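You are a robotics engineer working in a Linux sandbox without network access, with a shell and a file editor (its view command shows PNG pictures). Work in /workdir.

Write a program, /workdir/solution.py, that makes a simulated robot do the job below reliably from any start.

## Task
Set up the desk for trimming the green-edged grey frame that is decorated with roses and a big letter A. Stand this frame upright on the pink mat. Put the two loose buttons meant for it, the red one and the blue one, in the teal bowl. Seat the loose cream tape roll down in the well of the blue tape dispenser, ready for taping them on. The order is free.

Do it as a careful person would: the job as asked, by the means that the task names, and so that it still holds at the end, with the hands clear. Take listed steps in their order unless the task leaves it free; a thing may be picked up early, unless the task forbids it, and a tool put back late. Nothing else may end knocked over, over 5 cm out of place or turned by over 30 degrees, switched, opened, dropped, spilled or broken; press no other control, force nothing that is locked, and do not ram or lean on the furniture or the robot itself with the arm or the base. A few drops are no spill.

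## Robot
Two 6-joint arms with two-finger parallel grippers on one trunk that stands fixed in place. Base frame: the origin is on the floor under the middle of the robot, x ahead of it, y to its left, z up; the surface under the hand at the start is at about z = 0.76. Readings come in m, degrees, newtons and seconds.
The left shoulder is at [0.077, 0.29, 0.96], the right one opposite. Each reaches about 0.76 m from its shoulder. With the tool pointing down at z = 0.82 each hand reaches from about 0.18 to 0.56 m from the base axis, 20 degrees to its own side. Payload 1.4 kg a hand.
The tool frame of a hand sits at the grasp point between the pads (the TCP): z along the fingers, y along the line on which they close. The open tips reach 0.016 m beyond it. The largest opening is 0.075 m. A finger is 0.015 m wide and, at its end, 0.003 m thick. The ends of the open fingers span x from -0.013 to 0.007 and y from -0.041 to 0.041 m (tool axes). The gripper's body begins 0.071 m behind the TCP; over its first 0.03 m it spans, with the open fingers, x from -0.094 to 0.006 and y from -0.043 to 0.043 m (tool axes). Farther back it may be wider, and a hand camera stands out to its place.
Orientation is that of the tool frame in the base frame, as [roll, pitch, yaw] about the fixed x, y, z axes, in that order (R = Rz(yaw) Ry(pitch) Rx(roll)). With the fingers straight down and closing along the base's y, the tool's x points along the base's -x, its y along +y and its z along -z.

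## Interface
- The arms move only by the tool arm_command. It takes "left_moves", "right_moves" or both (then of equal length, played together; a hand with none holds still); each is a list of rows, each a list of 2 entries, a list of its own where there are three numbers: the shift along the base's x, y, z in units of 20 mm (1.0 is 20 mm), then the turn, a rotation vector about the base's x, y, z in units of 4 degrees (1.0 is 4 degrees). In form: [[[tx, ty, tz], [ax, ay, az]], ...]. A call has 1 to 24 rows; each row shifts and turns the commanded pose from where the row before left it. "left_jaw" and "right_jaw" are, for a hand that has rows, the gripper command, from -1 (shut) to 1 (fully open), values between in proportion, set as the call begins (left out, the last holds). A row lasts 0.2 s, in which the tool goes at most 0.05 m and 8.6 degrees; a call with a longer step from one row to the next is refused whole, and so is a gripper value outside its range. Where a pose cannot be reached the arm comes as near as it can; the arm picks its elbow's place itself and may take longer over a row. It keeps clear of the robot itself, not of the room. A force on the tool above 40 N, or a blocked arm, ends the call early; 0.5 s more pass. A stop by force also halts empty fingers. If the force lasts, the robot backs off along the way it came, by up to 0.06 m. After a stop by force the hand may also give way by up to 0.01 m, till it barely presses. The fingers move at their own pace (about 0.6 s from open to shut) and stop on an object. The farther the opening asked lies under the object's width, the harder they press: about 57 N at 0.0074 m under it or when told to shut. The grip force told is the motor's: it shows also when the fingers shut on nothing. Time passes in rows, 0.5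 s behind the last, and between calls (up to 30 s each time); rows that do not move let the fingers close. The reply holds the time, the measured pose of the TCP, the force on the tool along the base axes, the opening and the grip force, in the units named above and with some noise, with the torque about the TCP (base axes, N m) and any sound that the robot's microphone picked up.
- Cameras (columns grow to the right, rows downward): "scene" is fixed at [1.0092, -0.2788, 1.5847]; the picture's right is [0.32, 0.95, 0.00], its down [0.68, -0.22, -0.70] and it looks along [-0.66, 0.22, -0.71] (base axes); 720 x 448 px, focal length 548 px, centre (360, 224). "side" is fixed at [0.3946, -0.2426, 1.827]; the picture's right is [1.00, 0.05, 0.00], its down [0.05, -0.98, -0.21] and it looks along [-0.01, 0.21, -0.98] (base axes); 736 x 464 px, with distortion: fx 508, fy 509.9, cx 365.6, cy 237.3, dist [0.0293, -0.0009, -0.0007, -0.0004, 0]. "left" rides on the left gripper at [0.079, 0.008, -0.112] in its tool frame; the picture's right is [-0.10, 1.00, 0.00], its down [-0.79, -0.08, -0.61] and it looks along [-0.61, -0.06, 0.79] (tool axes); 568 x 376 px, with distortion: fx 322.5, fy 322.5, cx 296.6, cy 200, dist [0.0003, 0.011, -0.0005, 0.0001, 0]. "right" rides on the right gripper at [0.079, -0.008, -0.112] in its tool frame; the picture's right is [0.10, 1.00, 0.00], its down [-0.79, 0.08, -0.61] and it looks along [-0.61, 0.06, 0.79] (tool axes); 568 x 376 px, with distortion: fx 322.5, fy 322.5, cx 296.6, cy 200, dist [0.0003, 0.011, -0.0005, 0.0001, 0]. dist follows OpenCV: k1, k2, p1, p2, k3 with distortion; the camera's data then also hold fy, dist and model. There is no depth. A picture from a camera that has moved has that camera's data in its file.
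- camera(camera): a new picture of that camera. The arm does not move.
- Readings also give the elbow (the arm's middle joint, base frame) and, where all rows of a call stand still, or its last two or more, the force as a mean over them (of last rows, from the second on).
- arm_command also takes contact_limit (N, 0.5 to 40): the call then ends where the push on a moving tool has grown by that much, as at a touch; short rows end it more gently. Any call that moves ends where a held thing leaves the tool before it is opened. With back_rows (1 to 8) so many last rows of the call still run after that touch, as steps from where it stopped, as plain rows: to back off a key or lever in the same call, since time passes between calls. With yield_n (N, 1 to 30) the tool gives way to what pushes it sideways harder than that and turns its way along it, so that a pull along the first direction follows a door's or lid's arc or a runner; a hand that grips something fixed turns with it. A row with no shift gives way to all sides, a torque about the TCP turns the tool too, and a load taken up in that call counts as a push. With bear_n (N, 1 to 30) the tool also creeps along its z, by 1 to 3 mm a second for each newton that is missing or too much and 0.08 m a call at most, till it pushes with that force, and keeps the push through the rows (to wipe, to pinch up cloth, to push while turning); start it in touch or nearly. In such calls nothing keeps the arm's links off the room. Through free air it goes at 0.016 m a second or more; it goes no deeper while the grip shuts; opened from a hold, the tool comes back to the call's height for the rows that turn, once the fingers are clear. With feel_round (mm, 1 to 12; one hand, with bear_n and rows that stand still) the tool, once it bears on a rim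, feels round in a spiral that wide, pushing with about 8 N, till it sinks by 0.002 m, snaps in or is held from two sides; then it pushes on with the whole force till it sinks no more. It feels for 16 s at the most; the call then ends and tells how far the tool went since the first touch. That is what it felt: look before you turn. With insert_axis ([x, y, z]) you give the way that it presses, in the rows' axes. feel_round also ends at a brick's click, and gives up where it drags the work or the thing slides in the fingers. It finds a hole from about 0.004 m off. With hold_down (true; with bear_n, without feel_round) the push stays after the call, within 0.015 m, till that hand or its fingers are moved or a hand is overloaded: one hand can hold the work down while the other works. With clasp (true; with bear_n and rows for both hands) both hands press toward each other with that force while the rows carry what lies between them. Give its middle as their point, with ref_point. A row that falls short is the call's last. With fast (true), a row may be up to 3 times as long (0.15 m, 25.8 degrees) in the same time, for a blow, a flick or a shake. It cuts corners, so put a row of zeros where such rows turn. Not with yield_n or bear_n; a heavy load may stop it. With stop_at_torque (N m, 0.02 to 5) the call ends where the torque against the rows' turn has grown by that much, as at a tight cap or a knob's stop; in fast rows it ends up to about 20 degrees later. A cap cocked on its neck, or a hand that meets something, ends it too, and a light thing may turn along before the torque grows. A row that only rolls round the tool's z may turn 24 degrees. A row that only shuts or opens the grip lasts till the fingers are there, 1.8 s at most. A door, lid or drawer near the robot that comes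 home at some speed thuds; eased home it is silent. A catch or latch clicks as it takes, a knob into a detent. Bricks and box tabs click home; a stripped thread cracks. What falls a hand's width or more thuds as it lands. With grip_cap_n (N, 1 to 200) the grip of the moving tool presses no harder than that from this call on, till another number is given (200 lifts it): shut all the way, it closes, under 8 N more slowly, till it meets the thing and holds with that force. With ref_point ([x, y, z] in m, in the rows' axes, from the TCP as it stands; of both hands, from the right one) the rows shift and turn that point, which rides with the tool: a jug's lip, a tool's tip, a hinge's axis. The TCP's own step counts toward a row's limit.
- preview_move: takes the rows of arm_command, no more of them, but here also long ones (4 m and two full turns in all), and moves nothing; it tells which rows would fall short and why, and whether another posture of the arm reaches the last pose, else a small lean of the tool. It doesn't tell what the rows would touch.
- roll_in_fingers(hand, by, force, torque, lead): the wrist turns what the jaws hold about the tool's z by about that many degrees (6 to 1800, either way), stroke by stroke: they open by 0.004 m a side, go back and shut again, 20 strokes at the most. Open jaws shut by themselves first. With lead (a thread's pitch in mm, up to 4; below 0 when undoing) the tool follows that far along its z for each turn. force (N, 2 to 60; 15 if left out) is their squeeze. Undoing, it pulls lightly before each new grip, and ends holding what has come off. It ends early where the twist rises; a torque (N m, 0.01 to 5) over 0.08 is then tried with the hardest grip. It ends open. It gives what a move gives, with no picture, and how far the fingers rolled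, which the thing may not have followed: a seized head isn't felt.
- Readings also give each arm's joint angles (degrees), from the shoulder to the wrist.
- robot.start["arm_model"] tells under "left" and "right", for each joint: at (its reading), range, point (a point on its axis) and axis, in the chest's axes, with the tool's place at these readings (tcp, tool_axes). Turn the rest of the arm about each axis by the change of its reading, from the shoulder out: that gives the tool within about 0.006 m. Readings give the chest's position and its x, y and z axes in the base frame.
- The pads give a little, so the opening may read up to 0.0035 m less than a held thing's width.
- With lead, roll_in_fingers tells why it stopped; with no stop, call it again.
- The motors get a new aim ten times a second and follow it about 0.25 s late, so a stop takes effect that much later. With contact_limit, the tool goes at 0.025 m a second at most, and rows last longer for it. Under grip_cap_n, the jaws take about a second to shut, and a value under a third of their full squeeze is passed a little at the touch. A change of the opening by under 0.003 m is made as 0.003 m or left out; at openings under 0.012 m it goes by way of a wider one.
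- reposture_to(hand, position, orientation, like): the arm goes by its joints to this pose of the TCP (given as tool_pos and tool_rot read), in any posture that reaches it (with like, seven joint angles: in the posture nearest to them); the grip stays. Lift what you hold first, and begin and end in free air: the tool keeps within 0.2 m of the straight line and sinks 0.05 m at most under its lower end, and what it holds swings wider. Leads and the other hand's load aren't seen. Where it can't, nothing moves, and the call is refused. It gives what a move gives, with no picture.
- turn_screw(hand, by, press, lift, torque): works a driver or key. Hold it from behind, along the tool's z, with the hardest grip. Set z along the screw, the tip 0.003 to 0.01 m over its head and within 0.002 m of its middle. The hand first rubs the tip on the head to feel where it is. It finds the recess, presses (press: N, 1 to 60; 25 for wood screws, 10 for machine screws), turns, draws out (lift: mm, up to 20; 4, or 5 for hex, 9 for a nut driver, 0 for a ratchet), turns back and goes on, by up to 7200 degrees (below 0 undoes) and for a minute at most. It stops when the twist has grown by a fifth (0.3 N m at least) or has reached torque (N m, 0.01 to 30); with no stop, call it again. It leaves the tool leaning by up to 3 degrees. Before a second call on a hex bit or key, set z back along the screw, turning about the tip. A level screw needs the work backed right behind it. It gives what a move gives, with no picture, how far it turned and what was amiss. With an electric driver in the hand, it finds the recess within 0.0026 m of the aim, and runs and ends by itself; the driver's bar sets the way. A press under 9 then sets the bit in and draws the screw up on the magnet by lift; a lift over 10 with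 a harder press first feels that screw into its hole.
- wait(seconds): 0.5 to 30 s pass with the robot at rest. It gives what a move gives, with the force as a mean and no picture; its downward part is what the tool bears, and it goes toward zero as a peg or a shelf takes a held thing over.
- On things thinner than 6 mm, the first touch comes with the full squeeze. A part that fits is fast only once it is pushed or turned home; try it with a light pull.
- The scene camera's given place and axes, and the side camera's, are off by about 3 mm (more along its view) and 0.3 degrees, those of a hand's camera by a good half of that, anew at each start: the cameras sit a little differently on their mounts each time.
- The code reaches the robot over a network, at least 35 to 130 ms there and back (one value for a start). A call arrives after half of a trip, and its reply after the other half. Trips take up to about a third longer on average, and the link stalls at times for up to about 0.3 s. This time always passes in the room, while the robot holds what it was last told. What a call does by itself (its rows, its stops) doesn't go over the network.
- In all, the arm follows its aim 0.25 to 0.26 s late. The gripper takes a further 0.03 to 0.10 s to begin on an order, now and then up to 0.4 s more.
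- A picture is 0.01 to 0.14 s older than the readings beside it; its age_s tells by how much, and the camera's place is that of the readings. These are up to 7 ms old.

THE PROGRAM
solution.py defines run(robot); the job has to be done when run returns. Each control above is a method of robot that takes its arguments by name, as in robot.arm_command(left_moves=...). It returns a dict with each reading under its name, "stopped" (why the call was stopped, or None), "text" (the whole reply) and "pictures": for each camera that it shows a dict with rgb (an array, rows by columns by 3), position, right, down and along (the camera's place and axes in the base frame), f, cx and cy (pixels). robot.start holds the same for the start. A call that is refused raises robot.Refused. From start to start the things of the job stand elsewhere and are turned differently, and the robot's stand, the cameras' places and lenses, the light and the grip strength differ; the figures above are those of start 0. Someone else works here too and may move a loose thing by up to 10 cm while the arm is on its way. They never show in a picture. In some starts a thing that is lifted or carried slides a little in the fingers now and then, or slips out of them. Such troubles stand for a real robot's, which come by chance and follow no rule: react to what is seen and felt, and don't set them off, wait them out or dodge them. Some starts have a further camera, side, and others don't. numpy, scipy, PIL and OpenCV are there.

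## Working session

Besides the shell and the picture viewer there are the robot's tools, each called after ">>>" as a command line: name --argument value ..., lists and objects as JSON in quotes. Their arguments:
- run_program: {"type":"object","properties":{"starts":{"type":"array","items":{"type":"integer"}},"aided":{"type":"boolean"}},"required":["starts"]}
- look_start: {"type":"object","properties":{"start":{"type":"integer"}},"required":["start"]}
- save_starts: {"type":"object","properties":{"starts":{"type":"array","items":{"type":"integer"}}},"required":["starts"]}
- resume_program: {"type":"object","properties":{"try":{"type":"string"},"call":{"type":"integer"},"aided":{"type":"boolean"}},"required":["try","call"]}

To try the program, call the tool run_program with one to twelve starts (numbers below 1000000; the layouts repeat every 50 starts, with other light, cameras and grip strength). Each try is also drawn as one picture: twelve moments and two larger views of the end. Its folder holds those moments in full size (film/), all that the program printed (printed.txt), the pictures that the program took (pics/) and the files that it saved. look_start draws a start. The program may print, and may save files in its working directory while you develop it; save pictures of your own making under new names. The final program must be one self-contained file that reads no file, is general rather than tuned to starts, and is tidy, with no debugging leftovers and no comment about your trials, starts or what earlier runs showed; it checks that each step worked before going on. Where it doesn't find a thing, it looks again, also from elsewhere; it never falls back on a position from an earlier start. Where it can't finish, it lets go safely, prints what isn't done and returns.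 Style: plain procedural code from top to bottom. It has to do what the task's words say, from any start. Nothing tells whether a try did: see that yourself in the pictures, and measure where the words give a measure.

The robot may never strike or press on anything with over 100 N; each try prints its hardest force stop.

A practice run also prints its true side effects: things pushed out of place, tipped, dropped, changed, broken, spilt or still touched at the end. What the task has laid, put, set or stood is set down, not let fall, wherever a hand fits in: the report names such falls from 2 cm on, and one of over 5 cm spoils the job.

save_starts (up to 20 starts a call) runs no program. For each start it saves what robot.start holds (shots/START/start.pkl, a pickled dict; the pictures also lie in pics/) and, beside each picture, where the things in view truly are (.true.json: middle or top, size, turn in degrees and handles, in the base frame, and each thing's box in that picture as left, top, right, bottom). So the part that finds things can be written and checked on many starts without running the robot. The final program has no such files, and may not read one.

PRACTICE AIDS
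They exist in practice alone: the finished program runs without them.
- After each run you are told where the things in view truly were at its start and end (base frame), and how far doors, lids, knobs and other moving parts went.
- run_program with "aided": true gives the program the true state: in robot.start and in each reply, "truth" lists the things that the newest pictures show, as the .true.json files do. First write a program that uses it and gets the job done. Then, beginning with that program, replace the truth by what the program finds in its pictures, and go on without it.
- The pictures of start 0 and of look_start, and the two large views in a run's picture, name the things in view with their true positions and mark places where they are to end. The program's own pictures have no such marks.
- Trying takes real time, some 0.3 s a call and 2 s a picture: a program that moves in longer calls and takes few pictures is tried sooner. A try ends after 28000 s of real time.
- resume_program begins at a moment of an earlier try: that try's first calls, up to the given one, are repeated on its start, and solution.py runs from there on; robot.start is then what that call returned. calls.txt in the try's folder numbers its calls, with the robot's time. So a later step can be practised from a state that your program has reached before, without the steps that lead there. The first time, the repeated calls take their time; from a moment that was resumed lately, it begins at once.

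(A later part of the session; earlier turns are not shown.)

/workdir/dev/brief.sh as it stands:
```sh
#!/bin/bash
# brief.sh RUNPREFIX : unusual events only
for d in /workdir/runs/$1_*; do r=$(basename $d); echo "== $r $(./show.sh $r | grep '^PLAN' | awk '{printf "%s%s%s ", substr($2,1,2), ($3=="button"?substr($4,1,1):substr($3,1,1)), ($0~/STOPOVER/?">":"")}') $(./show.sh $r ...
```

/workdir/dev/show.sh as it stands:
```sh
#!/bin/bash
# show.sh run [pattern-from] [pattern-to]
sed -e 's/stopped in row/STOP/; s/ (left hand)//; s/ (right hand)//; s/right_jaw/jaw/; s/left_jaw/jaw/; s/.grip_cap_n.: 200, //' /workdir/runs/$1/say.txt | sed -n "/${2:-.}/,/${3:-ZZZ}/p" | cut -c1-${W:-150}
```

>>> run_program --starts '[350,353,357,362,364,367,370,371,375,377,380,384]' --aided true

```text
start 350: the program ran to its end; ended at 367 s after 285 calls; force stops 0; side effects: none; picture: runs/032_start350/film.png
truly, at the start (base frame, m): decorated letter frame middle [0.359, 0.203, 0.829], turned 79.0 degrees; pink craft mat middle [0.658, -0.05, 0.761], turned -103.0 degrees; button middle [0.264, 0.121, 0.762], turned -127.0 degrees; bead bowl middle [0.431, -0.289, 0.783], turned -86.0 degrees; button middle [0.296, -0.176, 0.762], turned 26.0 degrees; tape roll middle [0.475, 0.113, 0.785], turned 49.0 degrees; tape dispenser well top [0.457, -0.11, 0.77], turned -90.0 degrees; tape strip middle [0.415, -0.11, 0.816], turned -90.0 degrees; tape dispenser middle [0.45, -0.11, 0.788], turned -90.0 degrees; frame strut middle [0.312, 0.208, 0.8], turned to 59.5 degrees (shut 0.0, open 60.0); chipboard scrap middle [0.54, -0.251, 0.761], turned -65.0 degrees; rubber stamp middle [0.55, 0.39, 0.774], turned -90.0 degrees; wooden plaque middle [0.565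, 0.51, 0.766], turned -87.0 degrees; left desk drawer middle [0.432, 0.5, 0.653], slid to 0.0 (shut 0.0, open 0.32); rubber stamp middle [0.605, 0.39, 0.774], turned -85.0 degrees; chipboard scrap middle [0.532, -0.38, 0.761], turned -20.0 degrees
truly, at the end (base frame, m): decorated letter frame middle [0.661, 0.001, 0.831], turned 82.0 degrees; pink craft mat middle [0.658, -0.05, 0.761], turned -103.0 degrees; button middle [0.429, -0.293, 0.772], turned -51.0 degrees; bead bowl middle [0.431, -0.289, 0.783], turned -86.0 degrees; button middle [0.431, -0.291, 0.769], turned -21.0 degrees; tape roll middle [0.458, -0.11, 0.795], turned 91.0 degrees; tape dispenser well top [0.457, -0.11, 0.77], turned -90.0 degrees; hole press lever middle [0.566, -0.46, 0.895], turned to -0.0 degrees (shut 0.0, open 30.0)
truly, parts that move: frame strut turns from 0 (shut) to 60 (open) degrees: 59.5 at the start, 59.2 to 59.9 on the way, 59.2 at the end; left desk drawer slides from 0 (shut) to 320 (open) mm: 0 at the start, 0 to 0 on the way, 0 at the end; hole press lever turns from 0 (shut) to 30 (open) degrees: -0 at the start, -0 to -0 on the way, -0 at the end; hole press pin slides from 0 (shut) to 22 (open) mm: -0 at the start, -0 to -0 on the way, -0 at the end; middle desk drawer slides from 0 (shut) to 320 (open) mm: 0 at the start, 0 to 0 on the way, 0 at the end; trinket box lid turns from 0 (shut) to 105 (open) degrees: -0 at the start, -0 to -0 on the way, -0 at the end
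Done.

start 353: the program ran to its end; ended at 464 s after 329 calls; force stops 0; side effects: none; picture: runs/032_start353/film.png
truly, at the start (base frame, m): decorated letter frame middle [0.412, 0.291, 0.829], turned 154.0 degrees; pink craft mat middle [0.708, 0.05, 0.761], turned -103.0 degrees; button middle [0.542, 0.126, 0.762], turned -169.0 degrees; bead bowl middle [0.413, -0.233, 0.783], turned 122.0 degrees; button middle [0.34, 0.041, 0.762], turned -178.0 degrees; tape roll middle [0.444, 0.123, 0.785], turned 152.0 degrees; tape dispenser well top [0.507, -0.01, 0.77], turned -90.0 degrees; frame strut middle [0.394, 0.247, 0.8], turned to 59.5 degrees (shut 0.0, open 60.0); tape strip middle [0.465, -0.01, 0.816], turned -90.0 degrees; tape dispenser middle [0.5, -0.01, 0.788], turned -90.0 degrees; middle desk drawer middle [0.481, 0.05, 0.653], slid to 0.0 (shut 0.0, open 0.32); chipboard scrap middle [0.59, -0.151, 0.761], turned -65.0 degrees
truly, at the end (base frame, m): decorated letter frame middle [0.703, 0.105, 0.831], turned 72.0 degrees; pink craft mat middle [0.708, 0.05, 0.761], turned -103.0 degrees; button middle [0.415, -0.241, 0.769], turned 131.0 degrees; bead bowl middle [0.413, -0.233, 0.783], turned 122.0 degrees; button middle [0.413, -0.234, 0.772], turned -99.0 degrees; tape roll middle [0.507, -0.009, 0.795], turned -87.0 degrees; tape dispenser well top [0.507, -0.01, 0.77], turned -90.0 degrees
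truly, parts that move: frame strut turns from 0 (shut) to 60 (open) degrees: 59.5 at the start, 59.5 to 59.9 on the way, 59.5 at the end; middle desk drawer slides from 0 (shut) to 320 (open) mm: 0 at the start, 0 to 0 on the way, 0 at the end; hole press lever turns from 0 (shut) to 30 (open) degrees: -0 at the start, -0 to -0 on the way, -0 at the end; hole press pin slides from 0 (shut) to 22 (open) mm: -0 at the start, -0 to -0 on the way, -0 at the end
Done.

start 357: the program ran to its end; ended at 358 s after 273 calls; force stops 0; side effects: none; picture: runs/032_start357/film.png
truly, at the start (base frame, m): decorated letter frame middle [0.409, 0.205, 0.829], turned -117.0 degrees; pink craft mat middle [0.658, 0.0, 0.761], turned -103.0 degrees; button middle [0.278, 0.066, 0.762], turned -97.0 degrees; bead bowl middle [0.428, -0.348, 0.783], turned 39.0 degrees; button middle [0.384, -0.22, 0.762], turned -136.0 degrees; tape roll middle [0.415, 0.049, 0.785], turned 108.0 degrees; tape dispenser well top [0.457, -0.06, 0.77], turned -90.0 degrees; tape strip middle [0.415, -0.06, 0.816], turned -90.0 degrees; tape dispenser middle [0.45, -0.06, 0.788], turned -90.0 degrees; chipboard scrap middle [0.54, -0.201, 0.761], turned -65.0 degrees; hole press lever middle [0.566, -0.41, 0.895], turned to -0.0 degrees (shut 0.0, open 30.0); chipboard scrap middle [0.532, -0.329, 0.761], turned -20.0 degrees; rubber stamp middle [0.55, 0.44, 0.774], turned -90.0 degrees; frame strut middle [0.453, 0.186, 0.8], turned to 59.5 degrees (shut 0.0, open 60.0); self-adhesive rose middle [0.62, -0.28, 0.766], turned -16.0 degrees; waxed backing card middle [0.63, -0.257, 0.76], turned -98.0 degrees
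truly, at the end (base frame, m): decorated letter frame middle [0.632, 0.035, 0.83], turned 151.0 degrees; pink craft mat middle [0.658, 0.0, 0.761], turned -103.0 degrees; bead bowl middle [0.428, -0.348, 0.783], turned 39.0 degrees; button middle [0.427, -0.35, 0.772], turned -46.0 degrees; tape roll middle [0.458, -0.061, 0.795], turned -91.0 degrees; tape dispenser well top [0.458, -0.06, 0.77], turned -90.0 degrees; hole press lever middle [0.566, -0.41, 0.895], turned to -0.0 degrees (shut 0.0, open 30.0); embosser crank middle [0.543, -0.69, 0.872], turned to 0.0 degrees (shut 0.0, open 720.0)
truly, parts that move: hole press lever turns from 0 (shut) to 30 (open) degrees: -0 at the start, -0 to -0 on the way, -0 at the end; frame strut turns from 0 (shut) to 60 (open) degrees: 59.5 at the start, 59.5 to 59.9 on the way, 59.9 at the end; embosser crank turns from 0 (shut) to 720 (open) degrees: 0 at the start, 0 to 0 on the way, 0 at the end; hole press pin slides from 0 (shut) to 22 (open) mm: -0 at the start, -0 to -0 on the way, -0 at the end; middle desk drawer slides from 0 (shut) to 320 (open) mm: 0 at the start, 0 to 0 on the way, 0 at the end
Done.

start 362: the program ran to its end; ended at 384 s after 295 calls; force stops 0; side effects: none; picture: runs/032_start362/film.png
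truly, at the start (base frame, m): decorated letter frame middle [0.49, 0.124, 0.829], turned 103.0 degrees; pink craft mat middle [0.708, 0.0, 0.761], turned -103.0 degrees; button middle [0.497, 0.006, 0.762], turned 172.0 degrees; bead bowl middle [0.461, -0.347, 0.783], turned 175.0 degrees; button middle [0.373, -0.239, 0.762], turned 133.0 degrees; tape roll middle [0.39, -0.012, 0.785], turned -114.0 degrees; tape dispenser well top [0.507, -0.06, 0.77], turned -90.0 degrees; tape strip middle [0.465, -0.06, 0.816], turned -90.0 degrees; tape dispenser middle [0.5, -0.06, 0.788], turned -90.0 degrees; chipboard scrap middle [0.59, -0.201, 0.761], turned -65.0 degrees; hole press lever middle [0.616, -0.41, 0.895], turned to -0.0 degrees (shut 0.0, open 30.0); chipboard scrap middle [0.582, -0.33, 0.761], turned -20.0 degrees; rubber stamp middle [0.6, 0.44, 0.774], turned -90.0 degrees; frame strut middle [0.445, 0.11, 0.8], turned to 59.5 degrees (shut 0.0, open 60.0); left desk drawer middle [0.482, 0.55, 0.653], slid to 0.0 (shut 0.0, open 0.32); ink pad middle [0.64, 0.33, 0.768], turned -90.0 degrees
truly, at the end (base frame, m): decorated letter frame middle [0.672, -0.004, 0.83], turned 141.0 degrees; pink craft mat middle [0.708, 0.0, 0.761], turned -103.0 degrees; bead bowl middle [0.461, -0.347, 0.783], turned 175.0 degrees; button middle [0.461, -0.348, 0.772], turned 27.0 degrees; tape roll middle [0.508, -0.061, 0.795], turned -90.0 degrees; tape dispenser well top [0.507, -0.06, 0.77], turned -90.0 degrees
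truly, parts that move: hole press lever turns from 0 (shut) to 30 (open) degrees: -0 at the start, -0 to -0 on the way, -0 at the end; frame strut turns from 0 (shut) to 60 (open) degrees: 59.5 at the start, 59.5 to 59.9 on the way, 59.9 at the end; left desk drawer slides from 0 (shut) to 320 (open) mm: 0 at the start, 0 to 0 on the way, 0 at the end; hole press pin slides from 0 (shut) to 22 (open) mm: -0 at the start, -0 to -0 on the way, -0 at the end; middle desk drawer slides from 0 (shut) to 320 (open) mm: 0 at the start, 0 to 0 on the way, 0 at the end
Done.

start 364: the program ran to its end; ended at 369 s after 286 calls; force stops 0; side effects: none; picture: runs/032_start364/film.png
truly, at the start (base frame, m): decorated letter frame middle [0.423, 0.198, 0.829], turned -5.0 degrees; pink craft mat middle [0.708, -0.05, 0.761], turned -103.0 degrees; button middle [0.398, 0.053, 0.762], turned -176.0 degrees; bead bowl middle [0.494, -0.238, 0.783], turned 172.0 degrees; button middle [0.38, -0.223, 0.762], turned -122.0 degrees; tape roll middle [0.489, 0.03, 0.785], turned -37.0 degrees; tape dispenser well top [0.507, -0.11, 0.77], turned -90.0 degrees; tape strip middle [0.465, -0.11, 0.816], turned -90.0 degrees; tape dispenser middle [0.5, -0.11, 0.788], turned -90.0 degrees; frame strut middle [0.423, 0.246, 0.8], turned to 59.5 degrees (shut 0.0, open 60.0); chipboard scrap middle [0.59, -0.251, 0.761], turned -65.0 degrees; rubber stamp middle [0.6, 0.39, 0.774], turned -90.0 degrees; left desk drawer middle [0.482, 0.5, 0.653], slid to 0.0 (shut 0.0, open 0.32); middle desk drawer middle [0.481, -0.05, 0.653], slid to 0.0 (shut 0.0, open 0.32); wooden plaque middle [0.615, 0.51, 0.766], turned -87.0 degrees; chipboard scrap middle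 [0.582, -0.38, 0.761], turned -20.0 degrees
truly, at the end (base frame, m): decorated letter frame middle [0.681, -0.028, 0.83], turned 8.0 degrees; pink craft mat middle [0.708, -0.05, 0.761], turned -103.0 degrees; button middle [0.496, -0.241, 0.769], turned 110.0 degrees; bead bowl middle [0.494, -0.238, 0.783], turned 172.0 degrees; button middle [0.492, -0.24, 0.772], turned 117.0 degrees; tape roll middle [0.508, -0.11, 0.795], turned -90.0 degrees; tape dispenser well top [0.507, -0.11, 0.77], turned -90.0 degrees
truly, parts that move: frame strut turns from 0 (shut) to 60 (open) degrees: 59.5 at the start, 59.5 to 59.9 on the way, 59.8 at the end; left desk drawer slides from 0 (shut) to 320 (open) mm: 0 at the start, 0 to 0 on the way, 0 at the end; middle desk drawer slides from 0 (shut) to 320 (open) mm: 0 at the start, 0 to 0 on the way, 0 at the end; hole press lever turns from 0 (shut) to 30 (open) degrees: -0 at the start, -0 to -0 on the way, -0 at the end; hole press pin slides from 0 (shut) to 22 (open) mm: -0 at the start, -0 to -0 on the way, -0 at the end; trinket box lid turns from 0 (shut) to 105 (open) degrees: -0 at the start, -0 to -0 on the way, -0 at the end
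Done.

start 367: the program ran to its end; ended at 360 s after 271 calls; force stops 0; side effects: none; picture: runs/032_start367/film.png
truly, at the start (base frame, m): decorated letter frame middle [0.285, 0.114, 0.829], turned -28.0 degrees; pink craft mat middle [0.678, 0.112, 0.761], turned -58.0 degrees; button middle [0.458, -0.213, 0.762], turned 134.0 degrees; bead bowl middle [0.635, -0.295, 0.783], turned -176.0 degrees; button middle [0.582, -0.169, 0.762], turned -171.0 degrees; tape roll middle [0.361, -0.014, 0.785], turned 5.0 degrees; tape dispenser well top [0.578, -0.072, 0.77], turned -45.0 degrees; frame strut middle [0.303, 0.158, 0.8], turned to 59.5 degrees (shut 0.0, open 60.0); tape strip middle [0.548, -0.102, 0.816], turned -45.0 degrees; ink pad middle [0.396, 0.297, 0.768], turned -45.0 degrees; tape dispenser middle [0.573, -0.078, 0.788], turned -45.0 degrees; rubber stamp middle [0.29, 0.347, 0.774], turned -45.0 degrees; rubber stamp middle [0.329, 0.386, 0.774], turned -40.0 degrees; middle desk drawer middle [0.517, -0.048, 0.653], slid to 0.0 (shut 0.0, open 0.32)
truly, at the end (base frame, m): decorated letter frame middle [0.679, 0.04, 0.83], turned 49.0 degrees; pink craft mat middle [0.678, 0.112, 0.761], turned -58.0 degrees; bead bowl middle [0.635, -0.295, 0.783], turned -176.0 degrees; button middle [0.639, -0.294, 0.772], turned 150.0 degrees; tape roll middle [0.579, -0.072, 0.795], turned -45.0 degrees; tape dispenser well top [0.578, -0.072, 0.77], turned -45.0 degrees; paint dauber middle [0.3, 0.527, 0.801], turned -45.0 degrees; wooden plaque middle [0.215, 0.442, 0.766], turned -42.0 degrees; sanding block middle [0.113, 0.537, 0.775], turned 45.0 degrees; rubber stamp middle [0.329, 0.386, 0.774],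 turned -40.0 degrees; rubber stamp middle [0.29, 0.347, 0.774], turned -45.0 degrees; paint palette middle [0.382, 0.481, 0.765], turned -45.0 degrees; sponge middle [0.042, 0.622, 0.776]; ink pad middle [0.396, 0.297, 0.768], turned -45.0 degrees
truly, parts that move: frame strut turns from 0 (shut) to 60 (open) degrees: 59.5 at the start, 59.1 to 59.9 on the way, 59.9 at the end; middle desk drawer slides from 0 (shut) to 320 (open) mm: 0 at the start, 0 to 0 on the way, 0 at the end; hole press lever turns from 0 (shut) to 30 (open) degrees: -0 at the start, -0 to -0 on the way, -0 at the end; hole press pin slides from 0 (shut) to 22 (open) mm: -0 at the start, -0 to -0 on the way, -0 at the end
Done.

start 370: the program ran to its end; ended at 376 s after 291 calls; force stops 0; side effects: none; picture: runs/032_start370/film.png
truly, at the start (base frame, m): decorated letter frame middle [0.348, 0.279, 0.829], turned 30.0 degrees; pink craft mat middle [0.658, -0.05, 0.761], turned -103.0 degrees; button middle [0.342, 0.134, 0.762], turned 76.0 degrees; bead bowl middle [0.43, -0.237, 0.783], turned -88.0 degrees; button middle [0.365, -0.052, 0.762], turned -91.0 degrees; tape roll middle [0.48, -0.006, 0.785], turned -18.0 degrees; tape dispenser well top [0.457, -0.11, 0.77], turned -90.0 degrees; tape strip middle [0.415, -0.11, 0.816], turned -90.0 degrees; frame strut middle [0.32, 0.318, 0.8], turned to 59.5 degrees (shut 0.0, open 60.0); hole press lever middle [0.566, -0.46, 0.895], turned to -0.0 degrees (shut 0.0, open 30.0); tape dispenser middle [0.45, -0.11, 0.788], turned -90.0 degrees; chipboard scrap middle [0.54, -0.251, 0.761], turned -65.0 degrees; chipboard scrap middle [0.532, -0.379, 0.761], turned -20.0 degrees; hole press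 pin middle [0.615, -0.46, 0.83], slid to -0.0 (shut 0.0, open 0.022); self-adhesive rose middle [0.62, -0.33, 0.766], turned -16.0 degrees; waxed backing card middle [0.63, -0.307, 0.76], turned -98.0 degrees
truly, at the end (base frame, m): decorated letter frame middle [0.657, -0.001, 0.83], turned 85.0 degrees; pink craft mat middle [0.658, -0.05, 0.761], turned -103.0 degrees; bead bowl middle [0.43, -0.237, 0.783], turned -88.0 degrees; button middle [0.428, -0.236, 0.772], turned 180.0 degrees; tape roll middle [0.458, -0.109, 0.795], turned -91.0 degrees; tape dispenser well top [0.457, -0.11, 0.77], turned -90.0 degrees; hole press lever middle [0.566, -0.46, 0.895], turned to -0.0 degrees (shut 0.0, open 30.0)
truly, parts that move: frame strut turns from 0 (shut) to 60 (open) degrees: 59.5 at the start, 59.5 to 59.9 on the way, 59.9 at the end; hole press lever turns from 0 (shut) to 30 (open) degrees: -0 at the start, -0 to -0 on the way, -0 at the end; hole press pin slides from 0 (shut) to 22 (open) mm: -0 at the start, -0 to -0 on the way, -0 at the end; middle desk drawer slides from 0 (shut) to 320 (open) mm: 0 at the start, 0 to 0 on the way, 0 at the end; left desk drawer slides from 0 (shut) to 320 (open) mm: 0 at the start, 0 to 0 on the way, 0 at the end
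Done.

start 371: the program ran to its end; ended at 403 s after 345 calls; force stops 0; side effects: none; picture: runs/032_start371/film.png
truly, at the start (base frame, m): decorated letter frame middle [0.413, 0.289, 0.829], turned -29.0 degrees; pink craft mat middle [0.658, 0.0, 0.761], turned -103.0 degrees; button middle [0.284, 0.071, 0.762], turned 172.0 degrees; bead bowl middle [0.402, -0.255, 0.783], turned 111.0 degrees; button middle [0.427, -0.004, 0.762], turned 77.0 degrees; tape roll middle [0.478, 0.073, 0.785], turned -166.0 degrees; tape dispenser well top [0.457, -0.06, 0.77], turned -90.0 degrees; tape strip middle [0.415, -0.06, 0.816], turned -90.0 degrees; tape dispenser middle [0.45, -0.06, 0.788], turned -90.0 degrees; chipboard scrap middle [0.54, -0.201, 0.761], turned -65.0 degrees; middle desk drawer middle [0.431, 0.0, 0.653], slid to 0.0 (shut 0.0, open 0.32)
truly, at the end (base frame, m): decorated letter frame middle [0.612, -0.055, 0.831], turned 2.0 degrees; pink craft mat middle [0.658, 0.0, 0.761], turned -103.0 degrees; bead bowl middle [0.402, -0.255, 0.783], turned 111.0 degrees; button middle [0.405, -0.258, 0.772], turned 43.0 degrees; tape roll middle [0.457, -0.061, 0.795], turned -90.0 degrees; tape dispenser well top [0.457, -0.06, 0.77], turned -90.0 degrees; hole press lever middle [0.566, -0.41, 0.895], turned to -0.0 degrees (shut 0.0, open 30.0); embosser crank middle [0.543, -0.69, 0.872], turned to 0.0 degrees (shut 0.0, open 720.0)
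truly, parts that move: middle desk drawer slides from 0 (shut) to 320 (open) mm: 0 at the start, 0 to 0 on the way, 0 at the end; hole press lever turns from 0 (shut) to 30 (open) degrees: -0 at the start, -0 to -0 on the way, -0 at the end; hole press pin slides from 0 (shut) to 22 (open) mm: -0 at the start, -0 to -0 on the way, -0 at the end; frame strut turns from 0 (shut) to 60 (open) degrees: 59.5 at the start, 59 to 59.5 on the way, 59 at the end; embosser crank turns from 0 (shut) to 720 (open) degrees: 0 at the start, 0 to 0 on the way, 0 at the end
Done.

start 375: the program ran to its end; ended at 364 s after 259 calls; force stops 0; side effects: none; picture: runs/032_start375/film.png
truly, at the start (base frame, m): decorated letter frame middle [0.39, 0.233, 0.829], turned 127.0 degrees; pink craft mat middle [0.658, 0.0, 0.761], turned -103.0 degrees; button middle [0.339, -0.077, 0.762], turned -104.0 degrees; bead bowl middle [0.421, -0.192, 0.783], turned -133.0 degrees; button middle [0.251, -0.137, 0.762], turned -121.0 degrees; tape roll middle [0.401, 0.089, 0.785], turned -71.0 degrees; tape dispenser well top [0.457, -0.06, 0.77], turned -90.0 degrees; tape strip middle [0.415, -0.06, 0.816], turned -90.0 degrees; frame strut middle [0.355, 0.201, 0.8], turned to 59.5 degrees (shut 0.0, open 60.0); tape dispenser middle [0.45, -0.06, 0.788], turned -90.0 degrees; chipboard scrap middle [0.54, -0.201, 0.761], turned -65.0 degrees; middle desk drawer middle [0.431, 0.0, 0.653], slid to 0.0 (shut 0.0, open 0.32); chipboard scrap middle [0.532, -0.33, 0.761], turned -20.0 degrees; hole press lever middle [0.566, -0.41, 0.895], turned to -0.0 degrees (shut 0.0, open 30.0); self-adhesive rose middle [0.62, -0.28, 0.766], turned -16.0 degrees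; self-adhesive rose middle [0.64, -0.235, 0.766], turned -53.0 degrees
truly, at the end (base frame, m): decorated letter frame middle [0.661, 0.049, 0.831], turned 80.0 degrees; pink craft mat middle [0.658, 0.0, 0.761], turned -103.0 degrees; button middle [0.332, -0.189, 0.769], turned 152.0 degrees; bead bowl middle [0.333, -0.188, 0.783], turned -134.0 degrees; button middle [0.331, -0.194, 0.772], turned -169.0 degrees; tape roll middle [0.457, -0.06, 0.795], turned -88.0 degrees; tape dispenser well top [0.457, -0.06, 0.77], turned -90.0 degrees; hole press lever middle [0.566, -0.41, 0.895], turned to -0.0 degrees (shut 0.0, open 30.0); embosser crank middle [0.543, -0.69, 0.872], turned to 0.0 degrees (shut 0.0, open 720.0)
truly, parts that move: frame strut turns from 0 (shut) to 60 (open) degrees: 59.5 at the start, 59.5 to 59.9 on the way, 59.6 at the end; middle desk drawer slides from 0 (shut) to 320 (open) mm: 0 at the start, 0 to 0 on the way, 0 at the end; hole press lever turns from 0 (shut) to 30 (open) degrees: -0 at the start, -0 to -0 on the way, -0 at the end; embosser crank turns from 0 (shut) to 720 (open) degrees: 0 at the start, 0 to 0 on the way, 0 at the end; hole press pin slides from 0 (shut) to 22 (open) mm: -0 at the start, -0 to -0 on the way, -0 at the end
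Done.

start 377: the program ran to its end; ended at 347 s after 251 calls; force stops 0; side effects: none; picture: runs/032_start377/film.png
truly, at the start (base frame, m): decorated letter frame middle [0.419, 0.29, 0.829], turned 173.0 degrees; pink craft mat middle [0.658, 0.05, 0.761], turned -103.0 degrees; button middle [0.253, 0.136, 0.762], turned 92.0 degrees; bead bowl middle [0.425, -0.134, 0.783], turned 47.0 degrees; button middle [0.292, -0.17, 0.762], turned 99.0 degrees; tape roll middle [0.437, 0.136, 0.785], turned -90.0 degrees; tape dispenser well top [0.457, -0.01, 0.77], turned -90.0 degrees; tape strip middle [0.415, -0.01, 0.816], turned -90.0 degrees; frame strut middle [0.417, 0.242, 0.8], turned to 59.5 degrees (shut 0.0, open 60.0); tape dispenser middle [0.45, -0.01, 0.788], turned -90.0 degrees; chipboard scrap middle [0.54, -0.151, 0.761], turned -65.0 degrees; chipboard scrap middle [0.532, -0.28, 0.761], turned -20.0 degrees; hole press lever middle [0.566, -0.36, 0.895], turned to -0.0 degrees (shut 0.0, open 30.0); middle desk drawer middle [0.431, 0.05, 0.653], slid to 0.0 (shut 0.0, open 0.32); self-adhesive rose middle [0.62, -0.23, 0.766], turned -16.0 degrees; waxed backing card middle [0.63, -0.208, 0.76], turned -98.0 degrees
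truly, at the end (base frame, m): decorated letter frame middle [0.66, 0.106, 0.83], turned 80.0 degrees; pink craft mat middle [0.658, 0.05, 0.761], turned -103.0 degrees; button middle [0.426, -0.134, 0.769], turned 33.0 degrees; bead bowl middle [0.425, -0.134, 0.783], turned 47.0 degrees; button middle [0.421, -0.134, 0.772], turned 9.0 degrees; tape roll middle [0.458, -0.011, 0.795], turned -90.0 degrees; tape dispenser well top [0.457, -0.01, 0.77], turned -90.0 degrees; embosser crank middle [0.543, -0.64, 0.872], turned to 0.0 degrees (shut 0.0, open 720.0); hole press lever middle [0.566, -0.36, 0.895], turned to -0.0 degrees (shut 0.0, open 30.0)
truly, parts that move: frame strut turns from 0 (shut) to 60 (open) degrees: 59.5 at the start, 59.5 to 59.9 on the way, 59.8 at the end; hole press lever turns from 0 (shut) to 30 (open) degrees: -0 at the start, -0 to -0 on the way, -0 at the end; middle desk drawer slides from 0 (shut) to 320 (open) mm: 0 at the start, 0 to 0 on the way, 0 at the end; embosser crank turns from 0 (shut) to 720 (open) degrees: 0 at the start, 0 to 0 on the way, 0 at the end; hole press pin slides from 0 (shut) to 22 (open) mm: -0 at the start, -0 to -0 on the way, -0 at the end; pencil box lid turns from 0 (shut) to 100 (open) degrees: -0 at the start, -0 to -0 on the way, -0 at the end
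Done.

start 380: the program ran to its end; ended at 370 s after 273 calls; force stops 0; side effects: none; picture: runs/032_start380/film.png
truly, at the start (base frame, m): decorated letter frame middle [0.516, 0.165, 0.829], turned -88.0 degrees; pink craft mat middle [0.708, 0.0, 0.761], turned -103.0 degrees; button middle [0.464, 0.023, 0.762], turned -89.0 degrees; bead bowl middle [0.395, -0.219, 0.783], turned -71.0 degrees; button middle [0.304, -0.146, 0.762], turned 147.0 degrees; tape roll middle [0.395, -0.038, 0.785], turned -80.0 degrees; tape dispenser well top [0.507, -0.06, 0.77], turned -90.0 degrees; tape strip middle [0.465, -0.06, 0.816], turned -90.0 degrees; tape dispenser middle [0.5, -0.06, 0.788], turned -90.0 degrees; chipboard scrap middle [0.59, -0.201, 0.761], turned -65.0 degrees; rubber stamp middle [0.6, 0.44, 0.774], turned -90.0 degrees; chipboard scrap middle [0.582, -0.329, 0.761], turned -20.0 degrees; left desk drawer middle [0.481, 0.55, 0.653], slid to 0.0 (shut 0.0, open 0.32); hole press lever middle [0.616, -0.41, 0.895], turned to -0.0 degrees (shut 0.0, open 30.0); wooden plaque middle [0.615, 0.56, 0.766], turned -87.0 degrees; ink pad middle [0.64, 0.33, 0.768], turned -90.0 degrees
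truly, at the end (base frame, m): decorated letter frame middle [0.683, 0.034, 0.83], turned 141.0 degrees; pink craft mat middle [0.708, 0.0, 0.761], turned -103.0 degrees; button middle [0.394, -0.219, 0.769], turned -148.0 degrees; bead bowl middle [0.395, -0.219, 0.783], turned -71.0 degrees; button middle [0.392, -0.219, 0.772], turned 71.0 degrees; tape roll middle [0.508, -0.06, 0.795], turned -91.0 degrees; tape dispenser well top [0.507, -0.06, 0.77], turned -90.0 degrees
truly, parts that move: left desk drawer slides from 0 (shut) to 320 (open) mm: 0 at the start, 0 to 0 on the way, 0 at the end; hole press lever turns from 0 (shut) to 30 (open) degrees: -0 at the start, -0 to -0 on the way, -0 at the end; middle desk drawer slides from 0 (shut) to 320 (open) mm: 0 at the start, 0 to 0 on the way, 0 at the end; frame strut turns from 0 (shut) to 60 (open) degrees: 59.5 at the start, 59.5 to 59.9 on the way, 59.9 at the end; hole press pin slides from 0 (shut) to 22 (open) mm: -0 at the start, -0 to -0 on the way, -0 at the end; trinket box lid turns from 0 (shut) to 105 (open) degrees: -0 at the start, -0 to -0 on the way, -0 at the end
Done.

start 384: the program ran to its end; ended at 378 s after 265 calls; force stops 0; side effects: none; picture: runs/032_start384/film.png
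truly, at the start (base frame, m): decorated letter frame middle [0.336, 0.239, 0.829], turned 18.0 degrees; pink craft mat middle [0.658, 0.0, 0.761], turned -103.0 degrees; button middle [0.334, -0.02, 0.762], turned -178.0 degrees; bead bowl middle [0.358, -0.29, 0.783], turned 33.0 degrees; button middle [0.261, -0.033, 0.762], turned -79.0 degrees; tape roll middle [0.482, 0.046, 0.785], turned 3.0 degrees; tape dispenser well top [0.457, -0.06, 0.77], turned -90.0 degrees; tape strip middle [0.415, -0.06, 0.816], turned -90.0 degrees; hole press lever middle [0.566, -0.41, 0.895], turned to -0.0 degrees (shut 0.0, open 30.0); tape dispenser middle [0.45, -0.06, 0.788], turned -90.0 degrees; chipboard scrap middle [0.532, -0.329, 0.761], turned -20.0 degrees; chipboard scrap middle [0.54, -0.201, 0.761], turned -65.0 degrees; hole press pin middle [0.615, -0.41, 0.83], slid to -0.0 (shut 0.0, open 0.022); self-adhesive rose middle [0.62, -0.28, 0.766], turned -16.0 degrees; middle desk drawer middle [0.431, 0.0, 0.653], slid to 0.0 (shut 0.0, open 0.32); hole press middle [0.603, -0.41, 0.81], turned -90.0 degrees
truly, at the end (base frame, m): decorated letter frame middle [0.651, 0.048, 0.831], turned 69.0 degrees; pink craft mat middle [0.658, 0.0, 0.761], turned -103.0 degrees; bead bowl middle [0.358, -0.29, 0.783], turned 33.0 degrees; button middle [0.359, -0.291, 0.772], turned -47.0 degrees; tape roll middle [0.457, -0.061, 0.795], turned 90.0 degrees; tape dispenser well top [0.457, -0.06, 0.77], turned -90.0 degrees; hole press lever middle [0.566, -0.41, 0.895], turned to -0.0 degrees (shut 0.0, open 30.0); embosser crank middle [0.543, -0.69, 0.872], turned to 0.0 degrees (shut 0.0, open 720.0)
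truly, parts that move: hole press lever turns from 0 (shut) to 30 (open) degrees: -0 at the start, -0 to -0 on the way, -0 at the end; hole press pin slides from 0 (shut) to 22 (open) mm: -0 at the start, -0 to -0 on the way, -0 at the end; middle desk drawer slides from 0 (shut) to 320 (open) mm: 0 at the start, 0 to 0 on the way, 0 at the end; embosser crank turns from 0 (shut) to 720 (open) degrees: 0 at the start, 0 to 0 on the way, 0 at the end; frame strut turns from 0 (shut) to 60 (open) degrees: 59.5 at the start, 59.5 to 59.9 on the way, 59.5 at the end; trinket box lid turns from 0 (shut) to 105 (open) degrees: -0 at the start, -0 to -0 on the way, -0 at the end; pencil box lid turns from 0 (shut) to 100 (open) degrees: -0 at the start, -0 to -0 on the way, -0 at the end; left desk drawer slides from 0 (shut) to 320 (open) mm: 0 at the start, 0 to 0 on the way, 0 at the end
Done.
```

```bash
cd /workdir/dev; ./brief.sh 032; ./show.sh 032_start375 | grep -E 'bowl' | head -20; ./show.sh 032_start371 | grep -E 'PLAN|frame' | grep -v gauge | head -20
```

```text
== 032_start350 rol blr frl rer  [ 0. -1. 49.]
  pic#225 r UNPLACED q=0.20 a=50 chi=-1 [0. 0. 0. 0. 0. 0.]
== 032_start353 rol frl frl rel blr  [ 0. -1. 51.]
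TRAVEL FAILED ('left', array([ 26.933,  54.176,  51.983,  33.796,  96.28 , -86.406]), 0.13)
setback
== 032_start357 ror ror frr rer blr  [ 0.  0. 52.]
refit roll [375.3  -7.4 785.5] yaw 13 err [-10.7  -6.4  -0.5] -0.6 [0.39 1.67 1.  ] True
setback
== 032_start362 ror frl rer blr  [ 0.  0. 50.]
== 032_start364 ror frl rer blr  [ 0.  1. 53.]
== 032_start367 ror frl rer blr  [-3.5  0.7 58. ]
== 032_start370 ror frl rer blr  [ 0.  1. 58.]
== 032_start371 rol frl rer blr  [ 0. -1. 49.]
  pic#78 l UNPLACED q=0.21 a=141 chi=-1 [0. 0. 0. 0. 0. 0.]
  pic#84 l UNPLACED q=0.16 a=77 chi=-1 [0. 0. 0. 0. 0. 0.]
TRAVEL FAILED ('left', array([30.209, 34.323, 93.395, -8.291, 90.771, 49.371]), 0.13)
== 032_start375 ror frl rer rer blr  [ 0.  1. 57.]
refit bowl [ 335.8 -180.4  783. ] yaw 0 err [2.8 7.6 0. ] [0.07 1.95 1.66] True
setback
== 032_start377 rol frl rer blr  [ 0. -1. 49.]
TRAVEL FAILED ('left', array([ 26.245,  41.894,  73.878,  22.365,  87.101, -73.432]), 0.13)
== 032_start380 ror rer blr frr  [ 0.  0. 51.]
TRAVEL FAILED ('right', array([ 41.145,  53.897,  63.222,   8.751, 142.768,  74.649]), 0.13)
== 032_start384 ror rol frl rer blr  [ 0. -1. 57.]
refit roll [540.6  43.2 785.5] yaw 25 err [ 1.6 -9.8 -0.5] -2.9 [0.17 1.49 1.  ] True
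setback
find bowl [ 421.6 -182.7  783. ] yaw 0 err [0.6 9.3 0. ] [2.05]
refit bowl [ 335.8 -180.4  783. ] yaw 0 err [2.8 7.6 0. ] [0.07 1.95 1.66] True
refit bowl [ 334.8 -179.7  783. ] yaw 0 err [1.8 8.3 0. ] [1.94 1.94 0.92] False
in bowl red button [ 335.1 -179.5  769. ] yaw 0 err [3.1 9.5 0. ] [1.96]
refit bowl [ 335.5 -180.3  783. ] yaw 0 err [2.5 7.7 0. ] [1.86 1.86 1.06] False
in bowl blue button [ 333.5 -183.1  769. ] yaw 0 err [1.5 5.9 0. ] [1.82]
find bowl [ 335.4 -180.1  783. ] yaw 0 err [2.4 7.9 0. ] [1.94 2.14]
find frame [421.9 292.1 829. ] yaw -30 err [8.9 3.1 0. ] -0.8 [1.69]
PLAN roll left final 7.8 place [ 0.465 -0.059  0.781] skew [15.  0.  0.] q [ 33.  56.  59.  58.  87. -42.] [ 45.  58.  51.  53. 105.  43.]
PLAN frame left final 5.7 place [ 0.62  -0.052  0.762] skew [0. 0. 0.] q [-29.  23. 114.  41.  35. -43.] [ 30.  39.  97. -16.  89.  48.]
refit frame [421.8 293.6 829. ] yaw -30 err [8.8 4.6 0. ] -1.5 [1.61 1.61 2.67] False
refit frame [421.6 292.6 829. ] yaw -32 err [ 8.6  3.6 -0. ] -3.5 [1.64 1.64 1.92] False
took frame left
refit frame [620.9 -54.3 831. ] yaw 2 err [8.9 0.7 0. ] -0.3 [1.51 1.51 2.64] False
PLAN red button right final 7.1 place [ 0.407 -0.256  0.776] skew [0. 0. 0.] q [54. 52. 76. 52. 90. 54.] [ 13.  34. 104.  42.  90. -47.]
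PLAN blue button right final 6.0 place [ 0.409 -0.257  0.776] skew [  0.   0. 120.] q [ 48.  64.  56.  64. 102. -71.] [ 12.  30. 111.  38.  87. -77.]
find frame [621.  -54.4 831. ] yaw 2 err [9.  0.6 0. ] -0.1 [1.48 1.68]
```

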